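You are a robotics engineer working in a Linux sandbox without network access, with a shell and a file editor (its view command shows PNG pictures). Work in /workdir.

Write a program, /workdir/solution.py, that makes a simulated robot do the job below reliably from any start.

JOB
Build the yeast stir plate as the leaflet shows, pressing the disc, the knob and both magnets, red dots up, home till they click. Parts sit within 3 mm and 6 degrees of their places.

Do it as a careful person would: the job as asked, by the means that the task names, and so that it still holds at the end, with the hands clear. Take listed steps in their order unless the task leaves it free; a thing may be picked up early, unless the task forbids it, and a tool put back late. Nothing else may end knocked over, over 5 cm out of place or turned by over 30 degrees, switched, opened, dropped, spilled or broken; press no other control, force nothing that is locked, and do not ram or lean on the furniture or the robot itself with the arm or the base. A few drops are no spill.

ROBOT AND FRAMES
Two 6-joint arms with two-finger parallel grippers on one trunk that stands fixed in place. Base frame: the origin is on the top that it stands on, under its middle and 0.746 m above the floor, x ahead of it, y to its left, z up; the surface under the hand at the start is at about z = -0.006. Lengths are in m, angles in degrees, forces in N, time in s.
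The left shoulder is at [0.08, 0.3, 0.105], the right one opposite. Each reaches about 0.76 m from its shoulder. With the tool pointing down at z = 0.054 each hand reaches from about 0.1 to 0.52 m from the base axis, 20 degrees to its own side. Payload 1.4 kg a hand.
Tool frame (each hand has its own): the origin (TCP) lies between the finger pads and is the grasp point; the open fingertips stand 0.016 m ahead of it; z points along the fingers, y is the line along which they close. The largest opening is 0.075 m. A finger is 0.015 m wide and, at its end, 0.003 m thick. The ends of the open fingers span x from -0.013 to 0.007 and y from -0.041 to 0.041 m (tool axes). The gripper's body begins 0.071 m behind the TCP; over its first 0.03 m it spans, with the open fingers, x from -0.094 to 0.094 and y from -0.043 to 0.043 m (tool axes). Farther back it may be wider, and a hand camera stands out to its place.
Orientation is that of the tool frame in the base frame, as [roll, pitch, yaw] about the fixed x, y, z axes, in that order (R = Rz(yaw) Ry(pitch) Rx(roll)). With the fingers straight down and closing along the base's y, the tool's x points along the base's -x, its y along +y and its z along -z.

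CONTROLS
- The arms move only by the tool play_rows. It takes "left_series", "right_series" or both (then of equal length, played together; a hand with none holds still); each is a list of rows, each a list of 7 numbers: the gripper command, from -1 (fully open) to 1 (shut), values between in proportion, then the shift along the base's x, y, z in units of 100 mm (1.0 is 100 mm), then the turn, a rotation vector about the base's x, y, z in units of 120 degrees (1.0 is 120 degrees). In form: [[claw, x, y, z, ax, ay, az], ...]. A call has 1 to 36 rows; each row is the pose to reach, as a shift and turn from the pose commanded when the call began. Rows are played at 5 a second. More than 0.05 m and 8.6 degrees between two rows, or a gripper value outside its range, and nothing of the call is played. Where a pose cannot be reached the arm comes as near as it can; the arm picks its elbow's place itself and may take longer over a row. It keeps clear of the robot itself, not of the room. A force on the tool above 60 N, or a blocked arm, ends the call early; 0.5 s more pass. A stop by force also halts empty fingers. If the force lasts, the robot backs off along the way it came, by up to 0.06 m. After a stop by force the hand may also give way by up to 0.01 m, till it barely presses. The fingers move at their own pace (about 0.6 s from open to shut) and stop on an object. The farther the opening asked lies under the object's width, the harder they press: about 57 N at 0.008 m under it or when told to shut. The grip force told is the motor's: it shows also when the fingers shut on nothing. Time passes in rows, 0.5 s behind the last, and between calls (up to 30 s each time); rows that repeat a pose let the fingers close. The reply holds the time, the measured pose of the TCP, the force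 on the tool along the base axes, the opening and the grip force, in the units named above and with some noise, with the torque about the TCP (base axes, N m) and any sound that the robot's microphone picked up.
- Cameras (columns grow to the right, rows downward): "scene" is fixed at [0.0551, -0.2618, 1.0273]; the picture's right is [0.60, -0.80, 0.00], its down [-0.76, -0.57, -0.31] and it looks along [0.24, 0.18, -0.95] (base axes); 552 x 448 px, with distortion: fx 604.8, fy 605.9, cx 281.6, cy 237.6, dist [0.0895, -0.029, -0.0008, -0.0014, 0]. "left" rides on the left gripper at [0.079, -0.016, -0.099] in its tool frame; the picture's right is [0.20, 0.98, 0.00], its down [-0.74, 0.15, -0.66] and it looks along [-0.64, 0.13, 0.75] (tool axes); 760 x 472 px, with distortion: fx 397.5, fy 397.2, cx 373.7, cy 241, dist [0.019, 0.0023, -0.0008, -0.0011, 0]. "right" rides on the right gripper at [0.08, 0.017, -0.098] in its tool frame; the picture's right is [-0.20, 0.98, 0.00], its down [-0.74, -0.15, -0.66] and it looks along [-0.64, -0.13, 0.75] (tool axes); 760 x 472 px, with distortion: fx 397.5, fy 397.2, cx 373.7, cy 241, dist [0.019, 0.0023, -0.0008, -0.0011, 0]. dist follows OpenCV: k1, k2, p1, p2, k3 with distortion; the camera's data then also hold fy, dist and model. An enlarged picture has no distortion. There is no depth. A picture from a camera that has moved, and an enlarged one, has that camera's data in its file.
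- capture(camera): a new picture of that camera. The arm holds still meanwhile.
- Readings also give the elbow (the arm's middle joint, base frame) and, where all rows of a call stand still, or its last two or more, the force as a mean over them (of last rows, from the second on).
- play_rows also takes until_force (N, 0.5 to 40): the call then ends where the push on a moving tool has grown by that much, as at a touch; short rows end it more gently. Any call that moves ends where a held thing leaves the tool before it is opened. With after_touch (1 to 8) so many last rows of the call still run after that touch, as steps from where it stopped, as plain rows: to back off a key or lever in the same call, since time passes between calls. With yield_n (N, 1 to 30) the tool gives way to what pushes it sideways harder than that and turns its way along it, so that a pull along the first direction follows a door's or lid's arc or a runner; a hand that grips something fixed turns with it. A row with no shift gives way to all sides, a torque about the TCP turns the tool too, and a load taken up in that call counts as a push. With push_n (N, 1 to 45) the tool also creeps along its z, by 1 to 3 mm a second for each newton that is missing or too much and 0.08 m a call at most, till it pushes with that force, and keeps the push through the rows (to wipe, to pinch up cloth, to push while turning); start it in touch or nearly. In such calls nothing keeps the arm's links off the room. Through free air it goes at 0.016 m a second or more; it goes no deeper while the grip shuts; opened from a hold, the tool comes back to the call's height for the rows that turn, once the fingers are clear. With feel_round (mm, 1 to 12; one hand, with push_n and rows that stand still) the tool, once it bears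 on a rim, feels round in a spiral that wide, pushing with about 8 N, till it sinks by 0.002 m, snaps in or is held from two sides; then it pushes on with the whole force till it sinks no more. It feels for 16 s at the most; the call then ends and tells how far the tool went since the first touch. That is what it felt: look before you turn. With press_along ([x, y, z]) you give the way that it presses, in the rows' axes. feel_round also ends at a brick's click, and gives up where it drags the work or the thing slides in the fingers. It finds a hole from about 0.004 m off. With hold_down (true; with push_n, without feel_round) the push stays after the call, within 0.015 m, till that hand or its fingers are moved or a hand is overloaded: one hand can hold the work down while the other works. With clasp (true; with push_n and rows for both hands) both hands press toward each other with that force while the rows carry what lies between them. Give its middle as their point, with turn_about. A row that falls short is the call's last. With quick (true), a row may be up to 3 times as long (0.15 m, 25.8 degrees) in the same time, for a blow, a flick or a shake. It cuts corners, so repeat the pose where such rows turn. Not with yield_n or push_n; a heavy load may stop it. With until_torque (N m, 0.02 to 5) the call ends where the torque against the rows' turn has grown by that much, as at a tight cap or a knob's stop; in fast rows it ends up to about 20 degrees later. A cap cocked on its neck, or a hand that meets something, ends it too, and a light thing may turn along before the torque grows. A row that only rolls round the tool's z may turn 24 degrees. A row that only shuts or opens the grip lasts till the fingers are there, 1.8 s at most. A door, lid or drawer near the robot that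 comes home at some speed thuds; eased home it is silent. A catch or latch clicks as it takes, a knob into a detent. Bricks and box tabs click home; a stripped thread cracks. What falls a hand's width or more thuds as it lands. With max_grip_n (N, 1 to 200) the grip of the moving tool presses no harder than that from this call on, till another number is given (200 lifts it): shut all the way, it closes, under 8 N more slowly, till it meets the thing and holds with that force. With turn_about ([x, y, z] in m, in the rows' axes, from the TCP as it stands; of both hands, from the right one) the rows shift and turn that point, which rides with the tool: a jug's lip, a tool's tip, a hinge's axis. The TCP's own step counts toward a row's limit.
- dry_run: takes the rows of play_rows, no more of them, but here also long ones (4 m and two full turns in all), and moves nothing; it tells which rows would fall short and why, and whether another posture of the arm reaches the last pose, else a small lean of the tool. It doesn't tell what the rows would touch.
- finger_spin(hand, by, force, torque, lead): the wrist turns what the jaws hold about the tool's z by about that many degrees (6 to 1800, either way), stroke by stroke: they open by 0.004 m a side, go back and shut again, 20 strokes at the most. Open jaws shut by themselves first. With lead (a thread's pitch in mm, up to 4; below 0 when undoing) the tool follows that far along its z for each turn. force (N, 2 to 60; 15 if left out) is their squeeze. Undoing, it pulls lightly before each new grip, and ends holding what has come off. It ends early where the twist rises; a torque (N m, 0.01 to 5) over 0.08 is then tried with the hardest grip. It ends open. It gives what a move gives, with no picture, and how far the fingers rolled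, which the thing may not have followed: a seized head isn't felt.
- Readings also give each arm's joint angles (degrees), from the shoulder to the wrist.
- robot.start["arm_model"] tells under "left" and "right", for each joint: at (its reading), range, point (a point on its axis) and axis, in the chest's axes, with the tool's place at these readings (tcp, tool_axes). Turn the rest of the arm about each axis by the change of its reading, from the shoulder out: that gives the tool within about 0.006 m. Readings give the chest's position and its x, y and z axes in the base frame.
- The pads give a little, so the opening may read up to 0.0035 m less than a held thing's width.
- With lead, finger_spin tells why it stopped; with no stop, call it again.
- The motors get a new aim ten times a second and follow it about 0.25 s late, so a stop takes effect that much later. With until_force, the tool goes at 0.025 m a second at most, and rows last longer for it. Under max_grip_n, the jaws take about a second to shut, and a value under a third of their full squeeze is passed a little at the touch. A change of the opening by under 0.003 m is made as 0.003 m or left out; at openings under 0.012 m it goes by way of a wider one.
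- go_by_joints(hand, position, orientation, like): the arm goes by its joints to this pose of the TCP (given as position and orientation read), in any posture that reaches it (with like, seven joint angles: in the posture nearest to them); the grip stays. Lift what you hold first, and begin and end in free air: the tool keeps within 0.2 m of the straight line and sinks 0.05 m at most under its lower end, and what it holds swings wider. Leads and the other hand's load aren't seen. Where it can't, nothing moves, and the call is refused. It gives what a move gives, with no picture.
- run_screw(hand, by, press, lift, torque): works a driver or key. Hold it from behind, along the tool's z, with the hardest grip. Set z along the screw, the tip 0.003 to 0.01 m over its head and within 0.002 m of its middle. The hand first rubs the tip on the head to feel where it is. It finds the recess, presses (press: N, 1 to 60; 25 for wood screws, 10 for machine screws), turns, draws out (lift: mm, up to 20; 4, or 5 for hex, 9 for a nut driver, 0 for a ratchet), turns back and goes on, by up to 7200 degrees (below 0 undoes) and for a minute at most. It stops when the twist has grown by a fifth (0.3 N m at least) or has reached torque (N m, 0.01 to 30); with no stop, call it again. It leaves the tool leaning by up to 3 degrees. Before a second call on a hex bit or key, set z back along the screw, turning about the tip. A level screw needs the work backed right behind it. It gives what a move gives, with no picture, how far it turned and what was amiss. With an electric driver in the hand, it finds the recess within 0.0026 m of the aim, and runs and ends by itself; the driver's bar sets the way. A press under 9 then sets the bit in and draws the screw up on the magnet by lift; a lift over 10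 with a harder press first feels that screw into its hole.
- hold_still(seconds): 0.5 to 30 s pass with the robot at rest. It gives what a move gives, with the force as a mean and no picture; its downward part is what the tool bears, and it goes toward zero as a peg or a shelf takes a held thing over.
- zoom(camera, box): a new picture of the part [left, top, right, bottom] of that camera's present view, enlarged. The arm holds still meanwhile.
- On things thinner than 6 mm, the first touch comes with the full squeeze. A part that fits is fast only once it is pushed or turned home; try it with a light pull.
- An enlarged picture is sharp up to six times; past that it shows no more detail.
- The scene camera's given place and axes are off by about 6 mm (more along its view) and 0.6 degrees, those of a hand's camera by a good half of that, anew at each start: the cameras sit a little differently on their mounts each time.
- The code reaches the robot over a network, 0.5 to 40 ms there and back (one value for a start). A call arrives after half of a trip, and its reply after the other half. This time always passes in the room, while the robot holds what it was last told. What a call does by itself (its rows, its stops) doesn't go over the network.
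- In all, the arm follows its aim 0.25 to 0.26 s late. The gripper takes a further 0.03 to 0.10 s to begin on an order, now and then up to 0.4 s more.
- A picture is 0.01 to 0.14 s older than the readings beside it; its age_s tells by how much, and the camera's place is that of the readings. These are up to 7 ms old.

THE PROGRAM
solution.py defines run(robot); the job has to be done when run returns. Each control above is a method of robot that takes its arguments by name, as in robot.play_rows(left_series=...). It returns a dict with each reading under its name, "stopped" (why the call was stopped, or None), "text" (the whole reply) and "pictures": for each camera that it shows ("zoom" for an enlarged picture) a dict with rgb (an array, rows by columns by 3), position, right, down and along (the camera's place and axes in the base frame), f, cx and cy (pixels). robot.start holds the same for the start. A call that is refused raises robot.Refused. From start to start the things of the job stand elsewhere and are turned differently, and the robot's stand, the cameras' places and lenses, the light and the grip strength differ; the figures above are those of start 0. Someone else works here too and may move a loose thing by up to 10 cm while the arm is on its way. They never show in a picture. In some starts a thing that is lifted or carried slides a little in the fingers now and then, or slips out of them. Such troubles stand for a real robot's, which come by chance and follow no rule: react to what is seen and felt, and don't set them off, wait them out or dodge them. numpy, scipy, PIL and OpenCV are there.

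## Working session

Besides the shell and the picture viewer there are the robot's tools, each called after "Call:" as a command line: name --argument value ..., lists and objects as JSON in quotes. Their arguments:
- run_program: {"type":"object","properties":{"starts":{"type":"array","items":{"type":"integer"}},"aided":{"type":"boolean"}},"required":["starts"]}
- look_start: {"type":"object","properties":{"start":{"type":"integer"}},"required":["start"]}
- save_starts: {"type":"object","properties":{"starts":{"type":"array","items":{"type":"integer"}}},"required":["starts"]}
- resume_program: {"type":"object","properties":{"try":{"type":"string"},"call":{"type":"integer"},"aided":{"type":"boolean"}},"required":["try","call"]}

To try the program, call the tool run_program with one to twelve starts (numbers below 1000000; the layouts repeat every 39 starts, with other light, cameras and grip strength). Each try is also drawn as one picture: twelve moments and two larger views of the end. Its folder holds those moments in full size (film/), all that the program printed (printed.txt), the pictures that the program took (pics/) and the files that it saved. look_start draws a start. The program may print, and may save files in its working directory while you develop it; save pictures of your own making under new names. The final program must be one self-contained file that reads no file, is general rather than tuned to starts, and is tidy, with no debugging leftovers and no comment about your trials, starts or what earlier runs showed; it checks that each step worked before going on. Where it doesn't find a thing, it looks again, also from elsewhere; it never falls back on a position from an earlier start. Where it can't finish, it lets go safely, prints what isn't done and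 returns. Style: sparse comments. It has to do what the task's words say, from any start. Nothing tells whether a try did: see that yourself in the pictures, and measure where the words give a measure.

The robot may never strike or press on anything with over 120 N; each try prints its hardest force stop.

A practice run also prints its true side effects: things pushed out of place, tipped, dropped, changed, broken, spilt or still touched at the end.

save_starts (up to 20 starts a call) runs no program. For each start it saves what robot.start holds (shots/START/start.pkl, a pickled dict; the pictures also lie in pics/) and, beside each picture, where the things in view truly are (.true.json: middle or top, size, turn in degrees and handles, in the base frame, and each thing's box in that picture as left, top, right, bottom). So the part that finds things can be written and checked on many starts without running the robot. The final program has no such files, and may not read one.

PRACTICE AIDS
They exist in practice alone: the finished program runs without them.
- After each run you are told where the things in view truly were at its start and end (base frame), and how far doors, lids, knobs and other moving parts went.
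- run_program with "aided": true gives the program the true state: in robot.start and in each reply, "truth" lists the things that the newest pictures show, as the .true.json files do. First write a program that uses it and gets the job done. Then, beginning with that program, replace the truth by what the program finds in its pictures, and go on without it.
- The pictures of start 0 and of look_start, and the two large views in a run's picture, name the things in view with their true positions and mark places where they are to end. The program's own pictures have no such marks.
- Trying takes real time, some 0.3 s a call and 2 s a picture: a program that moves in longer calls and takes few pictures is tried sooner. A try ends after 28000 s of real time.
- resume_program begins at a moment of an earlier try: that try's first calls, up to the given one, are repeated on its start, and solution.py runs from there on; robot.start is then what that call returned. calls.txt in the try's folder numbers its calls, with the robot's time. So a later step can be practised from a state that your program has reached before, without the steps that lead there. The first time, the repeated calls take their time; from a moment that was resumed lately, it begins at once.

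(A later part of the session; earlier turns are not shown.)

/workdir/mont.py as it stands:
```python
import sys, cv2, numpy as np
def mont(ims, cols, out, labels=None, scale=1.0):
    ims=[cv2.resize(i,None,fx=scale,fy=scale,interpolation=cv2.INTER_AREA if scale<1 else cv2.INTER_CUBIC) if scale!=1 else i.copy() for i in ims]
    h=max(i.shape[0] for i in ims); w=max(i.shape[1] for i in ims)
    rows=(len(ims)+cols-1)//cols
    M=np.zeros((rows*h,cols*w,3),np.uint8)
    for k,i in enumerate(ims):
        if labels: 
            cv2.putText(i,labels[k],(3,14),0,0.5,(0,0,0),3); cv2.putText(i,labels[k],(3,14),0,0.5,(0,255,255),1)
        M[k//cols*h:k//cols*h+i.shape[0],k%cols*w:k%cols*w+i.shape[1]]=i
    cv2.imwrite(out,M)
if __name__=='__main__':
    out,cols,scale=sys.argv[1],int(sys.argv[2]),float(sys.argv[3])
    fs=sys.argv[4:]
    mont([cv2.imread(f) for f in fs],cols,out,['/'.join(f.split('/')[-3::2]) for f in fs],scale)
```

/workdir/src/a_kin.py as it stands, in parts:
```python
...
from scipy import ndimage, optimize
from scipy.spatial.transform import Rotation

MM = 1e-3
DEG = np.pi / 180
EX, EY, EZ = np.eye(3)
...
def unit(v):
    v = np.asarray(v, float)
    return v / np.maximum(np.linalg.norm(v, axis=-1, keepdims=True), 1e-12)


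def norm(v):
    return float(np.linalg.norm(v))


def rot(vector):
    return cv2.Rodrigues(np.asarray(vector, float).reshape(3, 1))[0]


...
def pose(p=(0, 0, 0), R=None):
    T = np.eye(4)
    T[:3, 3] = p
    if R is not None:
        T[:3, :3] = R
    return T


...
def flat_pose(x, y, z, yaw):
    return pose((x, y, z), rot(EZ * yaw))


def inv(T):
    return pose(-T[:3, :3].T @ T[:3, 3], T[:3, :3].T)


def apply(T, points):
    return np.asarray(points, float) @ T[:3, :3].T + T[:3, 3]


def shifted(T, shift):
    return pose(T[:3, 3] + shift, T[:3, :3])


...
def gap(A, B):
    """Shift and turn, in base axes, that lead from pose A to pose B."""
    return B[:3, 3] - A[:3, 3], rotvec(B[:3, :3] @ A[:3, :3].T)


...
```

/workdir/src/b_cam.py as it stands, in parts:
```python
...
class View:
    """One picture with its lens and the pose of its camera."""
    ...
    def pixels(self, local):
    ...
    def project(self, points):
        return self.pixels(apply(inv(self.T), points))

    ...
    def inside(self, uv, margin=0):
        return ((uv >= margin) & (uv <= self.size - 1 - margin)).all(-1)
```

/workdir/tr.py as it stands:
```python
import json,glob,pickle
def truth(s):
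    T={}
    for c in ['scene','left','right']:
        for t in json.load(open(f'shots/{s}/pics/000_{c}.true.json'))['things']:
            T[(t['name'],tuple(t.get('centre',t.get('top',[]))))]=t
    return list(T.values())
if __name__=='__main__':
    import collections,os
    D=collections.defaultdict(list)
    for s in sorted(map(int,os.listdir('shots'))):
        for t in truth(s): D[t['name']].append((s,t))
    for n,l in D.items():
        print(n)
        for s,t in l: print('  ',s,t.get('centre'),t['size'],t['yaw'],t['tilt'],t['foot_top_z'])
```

View /workdir/tmp/a.png

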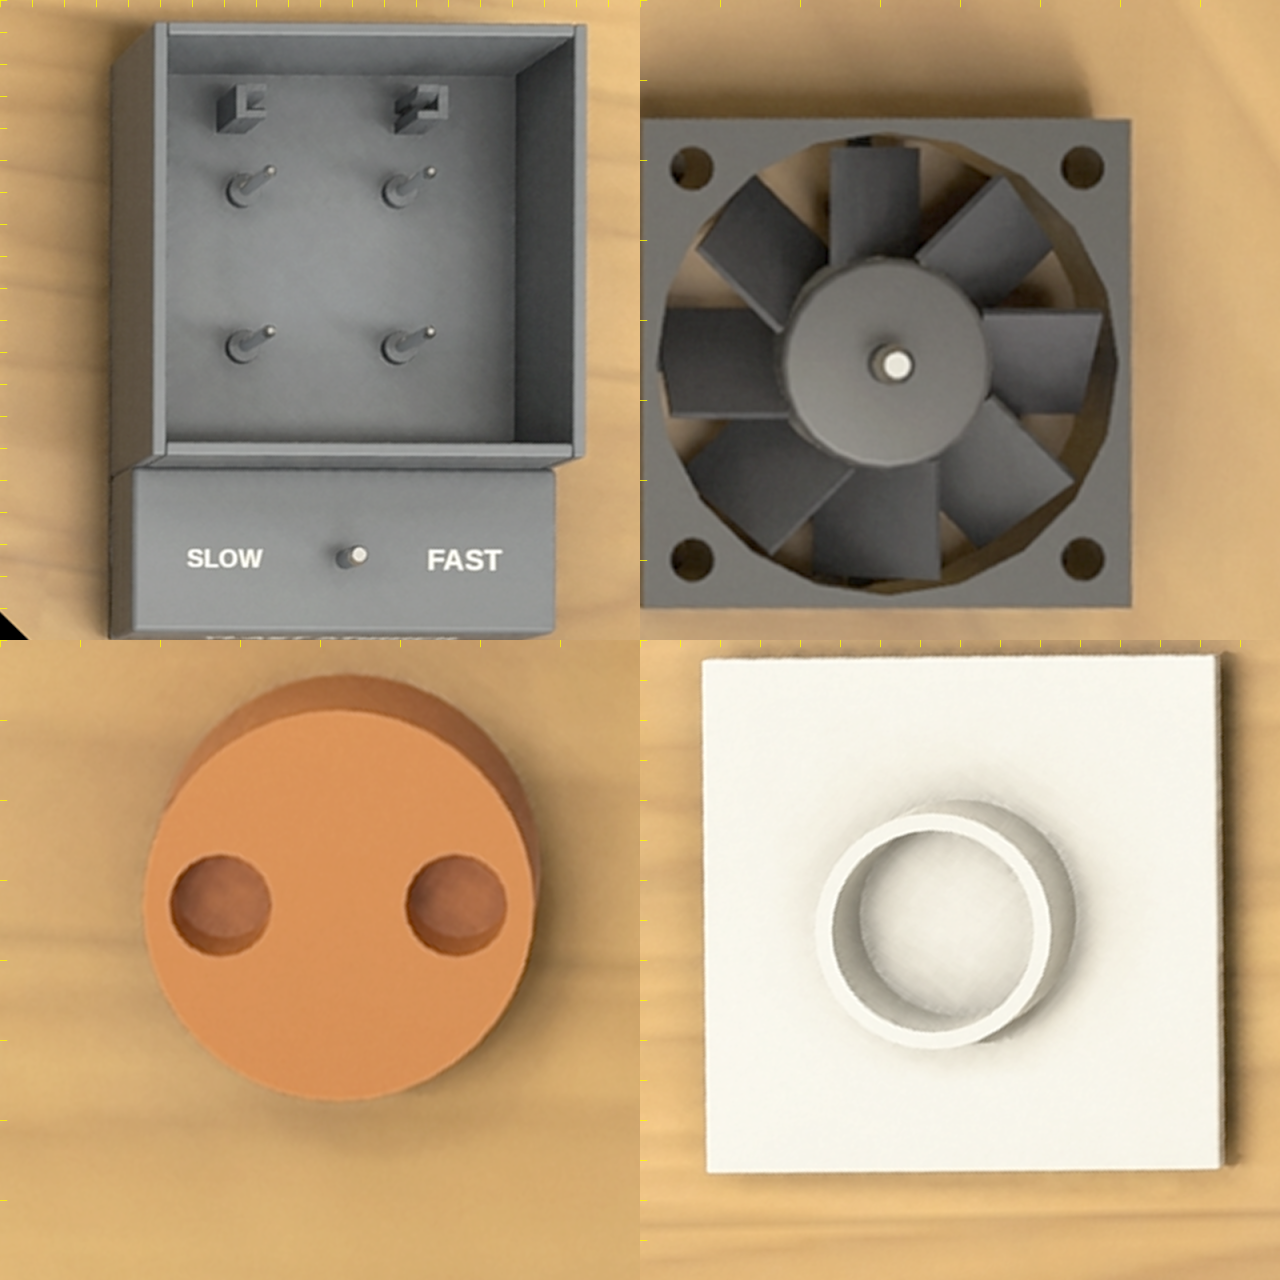

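```bash
cd /workdir; cat > src/c_shapes.py <<'E'


# ------------------------------------------------------------------ shapes

def hull_planes(corners, grow=0.0):
    planes = np.unique(ConvexHull(corners).equations.round(7), axis=0)
    planes[:, 3] -= grow
    return planes


def hidden(solids, points, eye):
    """Which of the points lie behind one of the convex solids, as seen from the eye."""
    if not solids:
        return np.zeros(len(points), bool)
    planes = np.concatenate(solids)
    first = np.cumsum([0] + [len(s) for s in solids[:-1]])
    height = points @ planes[:, :3].T + planes[:, 3]
    rise = (eye - points) @ planes[:, :3].T
    t = -height / np.where(np.abs(rise) < 1e-12, 1e-12, rise)
    enter = np.maximum.reduceat(np.where(rise <= -1e-12, t, 0), first, axis=1)
    leave = np.minimum.reduceat(np.where(rise > -1e-12, t, 1), first, axis=1)
    return (np.maximum(enter, 0) < np.minimum(leave, 1)).any(1)


def moved_solids(T, solids):
    return [planes @ inv(T) for planes in solids]


class Shape:
    """Edges and convex solids of a thing; built in mm at its nominal size, kept in m."""

    def __init__(self, step):
        self.step = step
        self.samples = np.zeros((0, 9))
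        self.solids = []
        self.corners = np.zeros((0, 3))

    def _add(self, points, tangents, weight, radius=0.0, flare=0.0):
        rows = np.zeros((len(points), 9))
        rows[:, :3], rows[:, 3:6] = points * MM, unit(tangents)
        rows[:, 6], rows[:, 7], rows[:, 8] = weight, radius * MM, flare
        self.samples = np.vstack([self.samples, rows])

    def _spread(self, length, step):
        n = max(int(round(length / (step or self.step))), 1)
        return (np.arange(n) + 0.5) / n

    def line(self, a, b, weight=1.0, step=None):
        a, b = np.array(a, float), np.array(b, float)
        self._add(a + self._spread(norm(b - a), step)[:, None] * (b - a), b - a, weight)

    def path(self, corners, z, weight=1.0, step=None, closed=True):
        for a, b in zip(corners, corners[1:] + corners[:closed]):
            self.line((*a, z), (*b, z), weight, step)

    def uprights(self, corners, z0, z1, weight=1.0, step=None):
        for corner in corners:
            self.line((*corner, z0), (*corner, z1), weight, step)

    def ring(self, x, y, z, radius, weight=1.0, step=None):
        a = 2 * np.pi * self._spread(2 * np.pi * radius, step)
        self._add(np.c_[x + radius * np.cos(a), y + radius * np.sin(a), z + 0 * a],
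                  np.c_[-np.sin(a), np.cos(a), 0 * a], weight)

    def solid(self, corners):
        corners = np.array(corners, float) * MM
        self.solids.append(hull_planes(corners, -0.1 * MM))
        self.corners = np.vstack([self.corners, corners])

    def prism(self, corners, z0, z1):
        self.solid([(*c, z) for c in corners for z in (z0, z1)])

    def cone(self, x, y, z0, z1, r0, r1, weight=1.0, step=None):
        """An upright round solid with its two outlines, which depend on the view."""
        a = np.arange(16) * np.pi / 8
        self.solid([(x + r * np.cos(b), y + r * np.sin(b), z) for b in a for r, z in ((r0, z0), (r1, z1))])
        t = self._spread(z1 - z0, step)
        for side in (-1, 1) if weight else ():
            self._add(np.c_[x + 0 * t, y + 0 * t, z0 + t * (z1 - z0)], EZ, weight,
                      side * (r0 + t * (r1 - r0)), side * (r1 - r0) / (z1 - z0))

    def seen_from(self, eye):
        """Points, tangents and weights of the edge samples, and which of them face the eye."""
        points, tangents = self.samples[:, :3], self.samples[:, 3:6]
        radius, flare = self.samples[:, 7:8], self.samples[:, 8:9]
        level = (eye - points) * [1, 1, 0]
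        reach = np.linalg.norm(level, axis=1, keepdims=True) + 1e-9
        lean = (np.abs(radius) + np.sign(radius) * flare * (eye[2] - points[:, 2:])) / reach
        outward = np.sign(radius) * lean * level / reach
        outward += np.sqrt(np.maximum(1 - lean ** 2, 0)) * np.cross(EZ, level / reach)
        points, tangents = points + radius * outward, unit(tangents + flare * outward)
        seen = (np.abs(lean[:, 0]) < 0.9) & ~hidden(self.solids, points, eye)
        seen &= np.abs((unit(eye - points) * tangents).sum(1)) < 0.97
        return points, tangents, self.samples[:, 6], seen


def oblong(x0, x1, y0, y1):
    return [(x0, y0), (x1, y0), (x1, y1), (x0, y1)]


def square(half):
    return oblong(-half, half, -half, half)


def case_shape(out=64, inner=60, rim=50, floor=4, front=114, desk=26, pin=24, pin_r=2, pin_z=28, tip_z=31, tip_r=0.7,
               foot_r=4.5, foot_z=8, gy=47, gw=5, gx0=22, gx1=32, gz=26, sw=2, sx=29, ky=90, kr=3, kz=36, kt=38, ktr=2):
    s = Shape(4)
    s.prism(oblong(-out, out, -front, out), 0, floor)
    s.prism(oblong(-out, out, -front, -inner), 0, desk)
    for a in (-1, 1):
        s.prism(oblong(a * inner, a * out, -out, out), 0, rim)
        s.prism(oblong(-out, out, a * inner, a * out), 0, rim)
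        guide = oblong(a * gx0, a * gx1, gy - gw, gy + gw)
        s.prism(guide, 0, gz)
        s.path(guide + oblong(a * gx0, a * sx, gy + sw, gy - sw), gz, step=2)
        s.uprights(guide, floor, gz, step=3)
    s.path(square(out), rim)
    s.path(square(inner), rim)
    s.path(square(inner), floor, 0.5, 6)
    s.uprights(square(inner), floor, rim, 0.5, 6)
    s.path(oblong(-out, out, -front, out), 0, 0.5)
    s.path([(-out, -out), (-out, -front), (out, -front), (out, -out)], desk)
    s.uprights([(-out, out), (out, out)], 0, rim)
    s.uprights([(-out, -out), (out, -out)], desk, rim)
    s.uprights([(-out, -front), (out, -front)], 0, desk)
    for x, y in square(pin):
        s.cone(x, y, 0, foot_z, foot_r, foot_r, 0)
        s.ring(x, y, foot_z, foot_r, 0.5, 3)
        s.ring(x, y, floor, foot_r, 0.5, 3)
        s.cone(x, y, foot_z, pin_z, pin_r, pin_r, step=2.5)
        s.cone(x, y, pin_z, tip_z, pin_r, tip_r, step=1.5)
    s.cone(0, -ky, desk, kz, kr, kr, step=1.5)
    s.cone(0, -ky, kz, kt, kr, ktr, step=1)
    s.ring(0, -ky, kt, ktr, step=1)
    s.ring(0, -ky, desk, kr, step=1.5)
    return s


def fan_shape(half=30, top=16, hole=24, hole_r=2.7, duct=28.2, hub=13, hub_z=17, kr=2.5, kz=22, kt=23.5, ktr=1.6):
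    s = Shape(2)
    s.prism(square(half), 0, top)
    s.path(square(half), top)
    s.path(square(half), 0, 0.6)
    s.uprights(square(half), 0, top)
    for x, y in square(hole):
        s.ring(x, y, top, hole_r, step=1.2)
    s.ring(0, 0, top, duct, 0.7, 3)
    s.cone(0, 0, 0, hub_z, hub, hub, 0)
    s.ring(0, 0, hub_z, hub, 0.4, 3)
    s.cone(0, 0, hub_z, kz, kr, kr, step=1)
    s.cone(0, 0, kz, kt, kr, ktr, step=1)
    s.ring(0, 0, kt, ktr, step=1)
    return s


def disc_shape(r=24, top=12, hole=14.5, hole_r=6.25):
    s = Shape(2)
    s.cone(0, 0, 0, top, r, r)
    s.ring(0, 0, 0, r, 0.7)
    s.ring(0, 0, top, r)
    for a in (-1, 1):
        s.ring(a * hole, 0, top, hole_r, step=1.2)
    return s


def top_shape(half=64, under=6, face=9, top=20, out=29, inner=25):
    s = Shape(3)
    s.prism(square(half), under, face)
    s.path(square(half), face)
    s.path(square(half), under, 0.4, 6)
    s.cone(0, 0, face, top, out, out, 0.5)
    s.ring(0, 0, top, out)
    s.ring(0, 0, top, inner)
    s.ring(0, 0, face, out, 0.5)
    return s


def knob_shape(r=14, side=16.5, top=19, top_r=12, cap=9, r1=13.5):
    s = Shape(1.5)
    s.cone(0, 0, 0, side, r, r1)
    s.cone(0, 0, side, top, r1, top_r, 0)
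    s.ring(0, 0, 0, r, 0.5)
    s.ring(0, 0, side, r1, 0.5)
    s.ring(0, 0, top, top_r, 0.5)
    s.ring(0, 0, top, cap, step=1)
    return s


def magnet_shape(r=5.9, top=15, cap=4.5):
    s = Shape(1)
    s.cone(0, 0, 0, top, r, r)
    s.ring(0, 0, 0, r)
    s.ring(0, 0, top, r)
    s.ring(0, 0, top, cap)
    return s


def board_shape(half=28, t=1.2, top=36, c0=4, c1=16, z0=12, z1=20, ct=4.6):
    s = Shape(1.5)
    s.prism(oblong(-half, half, -t, t), 0, top)
    s.uprights(oblong(-half, half, -t, t), 0, top)
    for z in (0, top):
        s.path(oblong(-half, half, -t, t), z)
    for a in (-1, 1):
        chip = oblong(a * c0, a * c1, -ct, -t)
        s.prism(oblong(a * c0, a * c1, -ct, 0), z0, z1)
        s.uprights(chip, z0, z1)
        for z in (z0, z1):
            s.path(chip, z)
    return s


def block_shape(hx=40, hy=22, foot=6, rx=37, ry=11, slot=1.8, top=16):
    s = Shape(3)
    s.prism(oblong(-hx, hx, -hy, hy), 0, foot)
    s.path(oblong(-hx, hx, -hy, hy), 0, 0.5)
    s.path(oblong(-hx, hx, -hy, hy), foot)
    s.path(oblong(-rx, rx, -ry, ry), foot, 0.5)
    for a in (-1, 1):
        s.prism(oblong(-rx, rx, a * slot, a * ry), 0, top)
        s.path(oblong(-rx, rx, a * slot, a * ry), top)
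    s.uprights(oblong(-rx, rx, -ry, ry), foot, top, 0.5)
    return s
E
sed -i 's/^from scipy.spatial.transform/from scipy.spatial import ConvexHull\nfrom scipy.spatial.transform/' src/a_kin.py
cat > src/d_fit.py <<'E'


# ------------------------------------------------------------ edge fitting

def scaled(T, scale):
    return T @ np.diag([scale, scale, scale, 1])


def tones(view):
    """The picture on a scale that evens out dark and bright edges, and the size of its grain there."""
    if not hasattr(view, "tones"):
        view.tones = cv2.GaussianBlur(np.log(view.rgb.astype(np.float32) + 25), (0, 0), 0.6)
        slope = np.linalg.norm(view.tones[:, 2:] - view.tones[:, :-2], axis=2) / 2
        view.grain = max(float(np.median(slope)), 0.004)
    return view.tones, view.grain


def visible_edges(view, shape, T, scale, blockers=(), margin=2):
    """Edge samples in sight: places and tangents in the base frame, weights and indices."""
    eye = view.T[:3, 3]
    points, tangents, weights, seen = shape.seen_from(apply(inv(T), eye) / scale)
    points, tangents = apply(T, points * scale), tangents @ T[:3, :3].T
    seen &= view.inside(view.project(points), margin) & ((points - eye) @ view.T[:3, 2] > 0.02)
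    seen[seen] = ~hidden(list(blockers), points[seen], eye)
    return points[seen], tangents[seen], weights[seen], np.flatnonzero(seen)


def edge_frames(view, points, tangents):
    uv = view.project(points)
    along = unit(view.project(points + 0.1 * MM * tangents) - uv)
    return uv, along, along[:, ::-1] * [-1, 1]


def edges_across(view, uv, along, across, reach, keep=5):
    """Offsets (px) and strengths (0 to 1) of the clearest edges on a short line across each sample."""
    image, grain = tones(view)
    t = np.arange(-reach - 2, reach + 3)
    grid = uv[:, None, None] + t[:, None] * across[:, None, None] \
        + np.arange(-3, 3.1, 1.5)[:, None, None] * along[:, None, None]
    strip = cv2.remap(image, grid.reshape(len(uv), -1, 2).astype(np.float32), None, cv2.INTER_LINEAR,
                      borderMode=cv2.BORDER_REPLICATE).reshape(len(uv), 5, len(t), 3)
    profile = strip.mean(1)
    slope = np.linalg.norm(profile[:, 2:] - profile[:, :-2], axis=2) / 2
    slant = np.linalg.norm(strip[:, 3:].mean(1) - strip[:, :2].mean(1), axis=2)[:, 2:-2] / 4.5
    before, here, after = slope[:, :-2], slope[:, 1:-1], slope[:, 2:]
    peak = (here > before) & (here >= after) & (slant < 0.5 * here)
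    offsets = t[2:-2] + 0.5 * (after - before) / np.maximum(2 * here - before - after, 1e-9) * peak
    excess = np.maximum(here / grain - 0.8, 0) * peak
    strength = excess / (excess + 1.5) * np.sqrt(np.minimum(3 * here / (here.max(1, keepdims=True) + 1e-9), 1))
    best = np.argsort(-strength, axis=1)[:, :keep]
    return np.take_along_axis(offsets, best, 1), np.take_along_axis(strength, best, 1)


def nudged(T, scale, step):
    return pose(T[:3, 3] + step[:3], rot(step[3:6]) @ T[:3, :3]), scale * (1 + step[6])


def leeway(shift, turn, size=1e-5, axes=np.eye(3)):
    """Stiffness of a guess that may be off by so many mm and degrees along the axes, and by a share in size."""
    K = np.zeros((7, 7))
    K[:3, :3] = axes @ np.diag((np.ones(3) * shift * MM) ** -2.0) @ axes.T
    K[3:6, 3:6] = axes @ np.diag((np.ones(3) * turn * DEG) ** -2.0) @ axes.T
    K[6, 6] = size ** -2.0
    return K


class Fit:
    """Pose and size of a shape, the share and the number of its edges found, and how sure each unknown is."""

    def __init__(self, T, scale, score=0.0, count=0.0, information=None):
        self.T, self.scale, self.score, self.count = T, scale, score, count
        self.information = np.zeros((7, 7)) if information is None else information


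def edge_equations(view, shape, T, scale, blockers, reach):
    points, tangents, weights, _ = visible_edges(view, shape, T, scale, blockers)
    if len(points) < 4:
        return None
    per_mm = view.focal[0] * MM / np.median(np.linalg.norm(points - view.T[:3, 3], axis=1))
    reach_px = int(np.clip(reach * per_mm, 3, 40))
    uv, along, across = edge_frames(view, points, tangents)
    offsets, strengths = edges_across(view, uv, along, across, reach_px)
    pull = np.stack([((view.project(points + 1e-5 * e) - uv) * across).sum(1) / 1e-5 for e in np.eye(3)], 1)
    arm = points - T[:3, 3]
    J = np.column_stack([pull, np.cross(arm, pull), (arm * pull).sum(1)])
    noise = np.full(len(uv), np.hypot(0.55, 0.16 * per_mm))
    return J, offsets, strengths, weights, noise, np.full(len(uv), reach_px)


def fit_shape(views, shape, T, scale, stiffness, blockers=(), reaches=(3, 1.5, 1), anchor=None):
    """Moves a shape till its edges lie on those of the pictures; the anchor pose holds it with that stiffness."""
    anchor, scale0, result = T if anchor is None else anchor, scale, Fit(T, scale)
    for reach in reaches:
        equations = [e for e in (edge_equations(v, shape, T, scale, blockers, reach) for v in views) if e]
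        if not equations:
            return Fit(T, scale)
        J, offsets, strengths, weights, noise, reach_px = map(np.concatenate, zip(*equations))
        drift = np.concatenate([*gap(anchor, T), [scale / scale0 - 1]])
        step = np.zeros(7)
        for shrink in np.geomspace(0.5, 0.15, 8):
            sigma = np.maximum(shrink * reach_px, noise)
            misfit = offsets - (J @ step)[:, None]
            belief = strengths * np.exp(-0.5 * (misfit / sigma[:, None]) ** 2)
            total = belief.sum(1)
            aim = (belief * offsets).sum(1) / (total + 1e-9)
            trust = weights * total / (total + 0.25) / (2 * sigma) ** 2
            information = J.T @ (J * trust[:, None])
            step = np.linalg.solve(information + stiffness, J.T @ (trust * aim) - stiffness @ drift)
        misfit = (offsets - (J @ step)[:, None]) / (1.5 * noise[:, None])
        found = (np.minimum(2 * strengths, 1) * np.exp(-0.5 * misfit ** 2)).max(1) @ weights
        T, scale = nudged(T, scale, step)
        result = Fit(T, scale, found / weights.sum(), found, information)
    return result


def edge_maps(view, shrink):
    """For eight directions, how clearly an edge runs so near each pixel of the shrunk picture."""
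    shrink = max(round(2 * shrink) / 2, 1)
    cache = view.__dict__.setdefault("maps", {})
    if shrink not in cache:
        image = cv2.resize(tones(view)[0], None, fx=1 / shrink, fy=1 / shrink, interpolation=cv2.INTER_AREA)
        gx, gy = cv2.Scharr(image, -1, 1, 0) / 32, cv2.Scharr(image, -1, 0, 1) / 32
        xx, yy, xy = (gx * gx).sum(2), (gy * gy).sum(2), (gx * gy).sum(2)
        slope, heading = np.sqrt(xx + yy), np.arctan2(2 * xy, xx - yy) / 2
        excess = np.maximum(slope / max(np.median(slope), 0.006) - 1.2, 0)
        clear = excess / (excess + 2.5) * (slope / (cv2.dilate(slope, np.ones((3, 3))) + 1e-9))
        maps = np.stack([cv2.GaussianBlur(cv2.dilate(clear * np.cos(heading - k * np.pi / 8) ** 12, np.ones((3, 3))),
                                          (0, 0), 0.8) for k in range(8)])
        maps -= 0.5 * maps.mean(0)
        maps[:, [0, -1]] = maps[:, :, [0, -1]] = 0.1
        cache[shrink] = maps
    return cache[shrink], shrink


def search_shape(view, shape, poses, scale, shifts, grid, blockers=(), best=4):
    """The best of the poses, each tried at all the shifts; grid is their spacing in m."""
    found = []
    for T in poses:
        points, tangents, weights, _ = visible_edges(view, shape, T, scale, blockers, margin=-30)
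        if len(points) < 12:
            continue
        pick = np.linspace(0, len(points) - 1, min(len(points), 170)).astype(int)
        points, tangents, weights = points[pick], tangents[pick], weights[pick]
        maps, shrink = edge_maps(view, 0.5 * grid * view.focal[0] / norm(T[:3, 3] - view.T[:3, 3]))
        across = edge_frames(view, points, tangents)[2]
        heading = np.round(np.arctan2(across[:, 1], across[:, 0]) * 8 / np.pi).astype(int) % 8
        local = apply(inv(view.T), points) + (shifts @ view.T[:3, :3])[:, None]
        uv = np.clip((view.pixels(local.astype(np.float32)) + 0.5) / shrink, 0, np.array(maps.shape[:0:-1]) - 1)
        scores = maps[heading, uv[..., 1].astype(int), uv[..., 0].astype(int)] @ weights / weights.sum()
        for _ in range(best):
            k = scores.argmax()
            found.append((scores[k], shifted(T, shifts[k])))
            scores[np.linalg.norm(shifts - shifts[k], axis=1) < 1.6 * grid] = -1
    found.sort(key=lambda entry: -entry[0])
    return [T for _, T in found[:best]]


def level_shifts(radius, grid, heights=(0.0,)):
    g = np.arange(-np.ceil(radius / grid), np.ceil(radius / grid) + 1) * grid
    shifts = np.stack(np.meshgrid(g, g, heights), -1).reshape(-1, 3)
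    return shifts[np.linalg.norm(shifts[:, :2], axis=1) <= radius + grid / 2]
E
cat > dev.py <<'E'
import sys,glob,pickle,os
import numpy as np, cv2
from mont import mont
np.set_printoptions(precision=2,suppress=True,linewidth=170)
for f in sorted(glob.glob('/workdir/src/[a-w]_*.py')): exec(compile(open(f).read(),f,'exec'))
def draw(view,items,blockers=(),crop=None,size=None,gamma=0.65):
    """items: (shape,T,scale). crop=True: around the first item"""
    im=(255*(view.rgb[...,::-1]/255.)**gamma).astype(np.uint8)
    x0=y0=0;k=1.0
    if crop:
        uv=view.project(apply(items[0][1],items[0][0].corners*items[0][2]))
        uv=np.clip(uv,0,view.size)
        c=(uv.min(0)+uv.max(0))/2;h=max((uv.max(0)-uv.min(0)).max()/2*crop,10)
        x0,y0=c-h;k=size/(2*h)
        im=cv2.warpAffine(im,np.array([[k,0,-k*x0],[0,k,-k*y0]]),(size,size),flags=cv2.INTER_CUBIC)
    im=np.ascontiguousarray(im)
    for j,(shape,T,scale) in enumerate(items):
        p=visible_edges(view,shape,T,scale,blockers)[0]
        for u in (view.project(p)-[x0,y0])*k:
            cv2.circle(im,(int(u[0]*16),int(u[1]*16)),11,[(0,255,0),(0,255,255),(255,0,255),(255,255,0)][j%4],-1,cv2.LINE_AA,4)
    return im
def readT(r,h): return pose(r[h+'_position'],Rotation.from_euler('xyz',r[h+'_orientation'],degrees=True).as_matrix())
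SHORT={'stir plate case':'case','speed board':'board','fan':'fan','stir plate top':'top','magnet disc':'disc','magnet':'magnet','speed knob':'knob','slotted block':'block','leaflet':'leaflet','dried wort tub':'tub'}
def true_scale(tr):
    v=[];
    for t in tr:
        n=SHORT.get(t['name'])
        for i,d in {'case':[(0,128),(1,178),(2,50)],'fan':[(0,60)],'board':[(0,56),(2,36)],'block':[(0,80),(1,44)],'top':[(0,128)]}.get(n,[]):
            v.append(((t['size'][i]*1000-.5)/d,(t['size'][i]*1000+.5)/d))
    v=np.array(v); return (v[:,0].max()+v[:,1].min())/2
def true_pose(t,sc):
    T=flat_pose(*t['centre'][:2],t['foot_top_z'][0],t['yaw']*DEG)
    if 'case' in t['name']: T=T@pose((0,25*MM*sc,0))
    return T
E
cat > tmp/f1.py <<'E'
sys=__import__('sys');sys.path.insert(0,'.')
from dev import *
from tr import truth
ims=[];OBS=[]
for run,st in (('005_start1',1),('004_start8',8),('005_start0',0)):
    L=pickle.load(open(f'runs/{run}/log.pkl','rb')); tr=truth(st); sc=true_scale(tr)
    for n in ('case','fan','disc','top','knob','board','block'):
        e=[e for e in L if e[0]=='pic' and SHORT.get(e[1])==(n if n!='block' else 'board') and e[2]=='scene'][0]
        t=[t for t in e[5]['truth'] if SHORT[t['name']]==n][0]
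        V=View(e[3]);sh=globals()[n+'_shape']();T=true_pose(t,sc);t0=time.time()
        c=search_shape(V,sh,[T],sc,level_shifts(0.035,0.002),0.002)
        f=max((fit_shape([V],sh,Tc,sc,leeway(10,(0.6,0.6,2))) for Tc in c),key=lambda f:f.score)
        print(st,n,sc,round(f.score,2),gap(T,f.T)[0]*1000,gap(T,f.T)[1]/DEG,round(time.time()-t0,2))
        OBS.append((n,e[3],f.T,sc))
        if st: ims.append(draw(V,[(sh,f.T,sc)],crop=1.1,size=480))
pickle.dump(OBS,open('tmp/obs_scene.pkl','wb'))
mont(ims[:1]+ims[2:],4,'tmp/a.png')
E
python3 tmp/f1.py
```

```text
1 case 1.0 0.72 [-11.52  -0.6   11.5 ] [-0.4  -0.64 -0.15] 0.17
1 fan 1.0 0.92 [-14.39   0.65  19.53] [0.23 0.55 0.05] 0.07
1 disc 1.0 0.97 [-12.37   0.71  12.49] [ 0.04 -0.06  0.01] 0.05
1 top 1.0 0.81 [-13.49   0.99  15.93] [0.19 0.25 0.52] 0.08
1 knob 1.0 0.93 [-12.55  -0.64  13.09] [-0.29 -0.12  0.  ] 0.06
1 board 1.0 0.68 [-12.59   0.23  18.09] [-0.2  -0.32 -0.08] 0.06
1 block 1.0 0.57 [-13.11   0.21  11.78] [0.04 0.59 0.09] 0.06
8 case 1.035836551966292 0.69 [-5.97  2.75 -4.47] [ 0.28  0.52 -0.44] 0.12
8 fan 1.035836551966292 0.83 [-5.06  4.05 -2.25] [0.27 0.4  0.35] 0.07
8 disc 1.035836551966292 0.96 [-9.31 -2.52 -7.57] [ 0.19  0.47 -0.55] 0.05
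8 top 1.035836551966292 0.76 [-6.19  3.71 -2.91] [ 0.16  0.38 -0.34] 0.07
8 knob 1.035836551966292 0.86 [-4.94  4.54 -3.13] [0.28 0.28 0.  ] 0.05
8 board 1.035836551966292 0.56 [-6.24  2.34 -6.23] [0.64 0.11 0.35] 0.06
8 block 1.035836551966292 0.51 [-5.72  4.37 -5.55] [ 0.23 -0.1  -0.08] 0.06
0 case 0.9689255617977528 0.7 [  6.52  16.74 -12.08] [ 0.62 -0.23  0.94] 0.15
0 fan 0.9689255617977528 0.89 [ 4.95 15.11 -6.36] [-0.31 -0.39  0.2 ] 0.07
0 disc 0.9689255617977528 0.99 [ 1.71 16.38 -6.55] [ 0.34 -0.07  0.8 ] 0.06
0 top 0.9689255617977528 0.91 [  8.6   17.42 -13.  ] [0.32 0.16 0.52] 0.07
0 knob 0.9689255617977528 0.91 [  9.1   17.17 -10.64] [ 0.15 -0.22  0.  ] 0.06
0 board 0.9689255617977528 0.69 [ 2.77 12.19 -6.2 ] [-0.22 -0.26  0.4 ] 0.06
0 block 0.9689255617977528 0.58 [  4.36  16.1  -14.18] [0.29 0.09 0.35] 0.06
```

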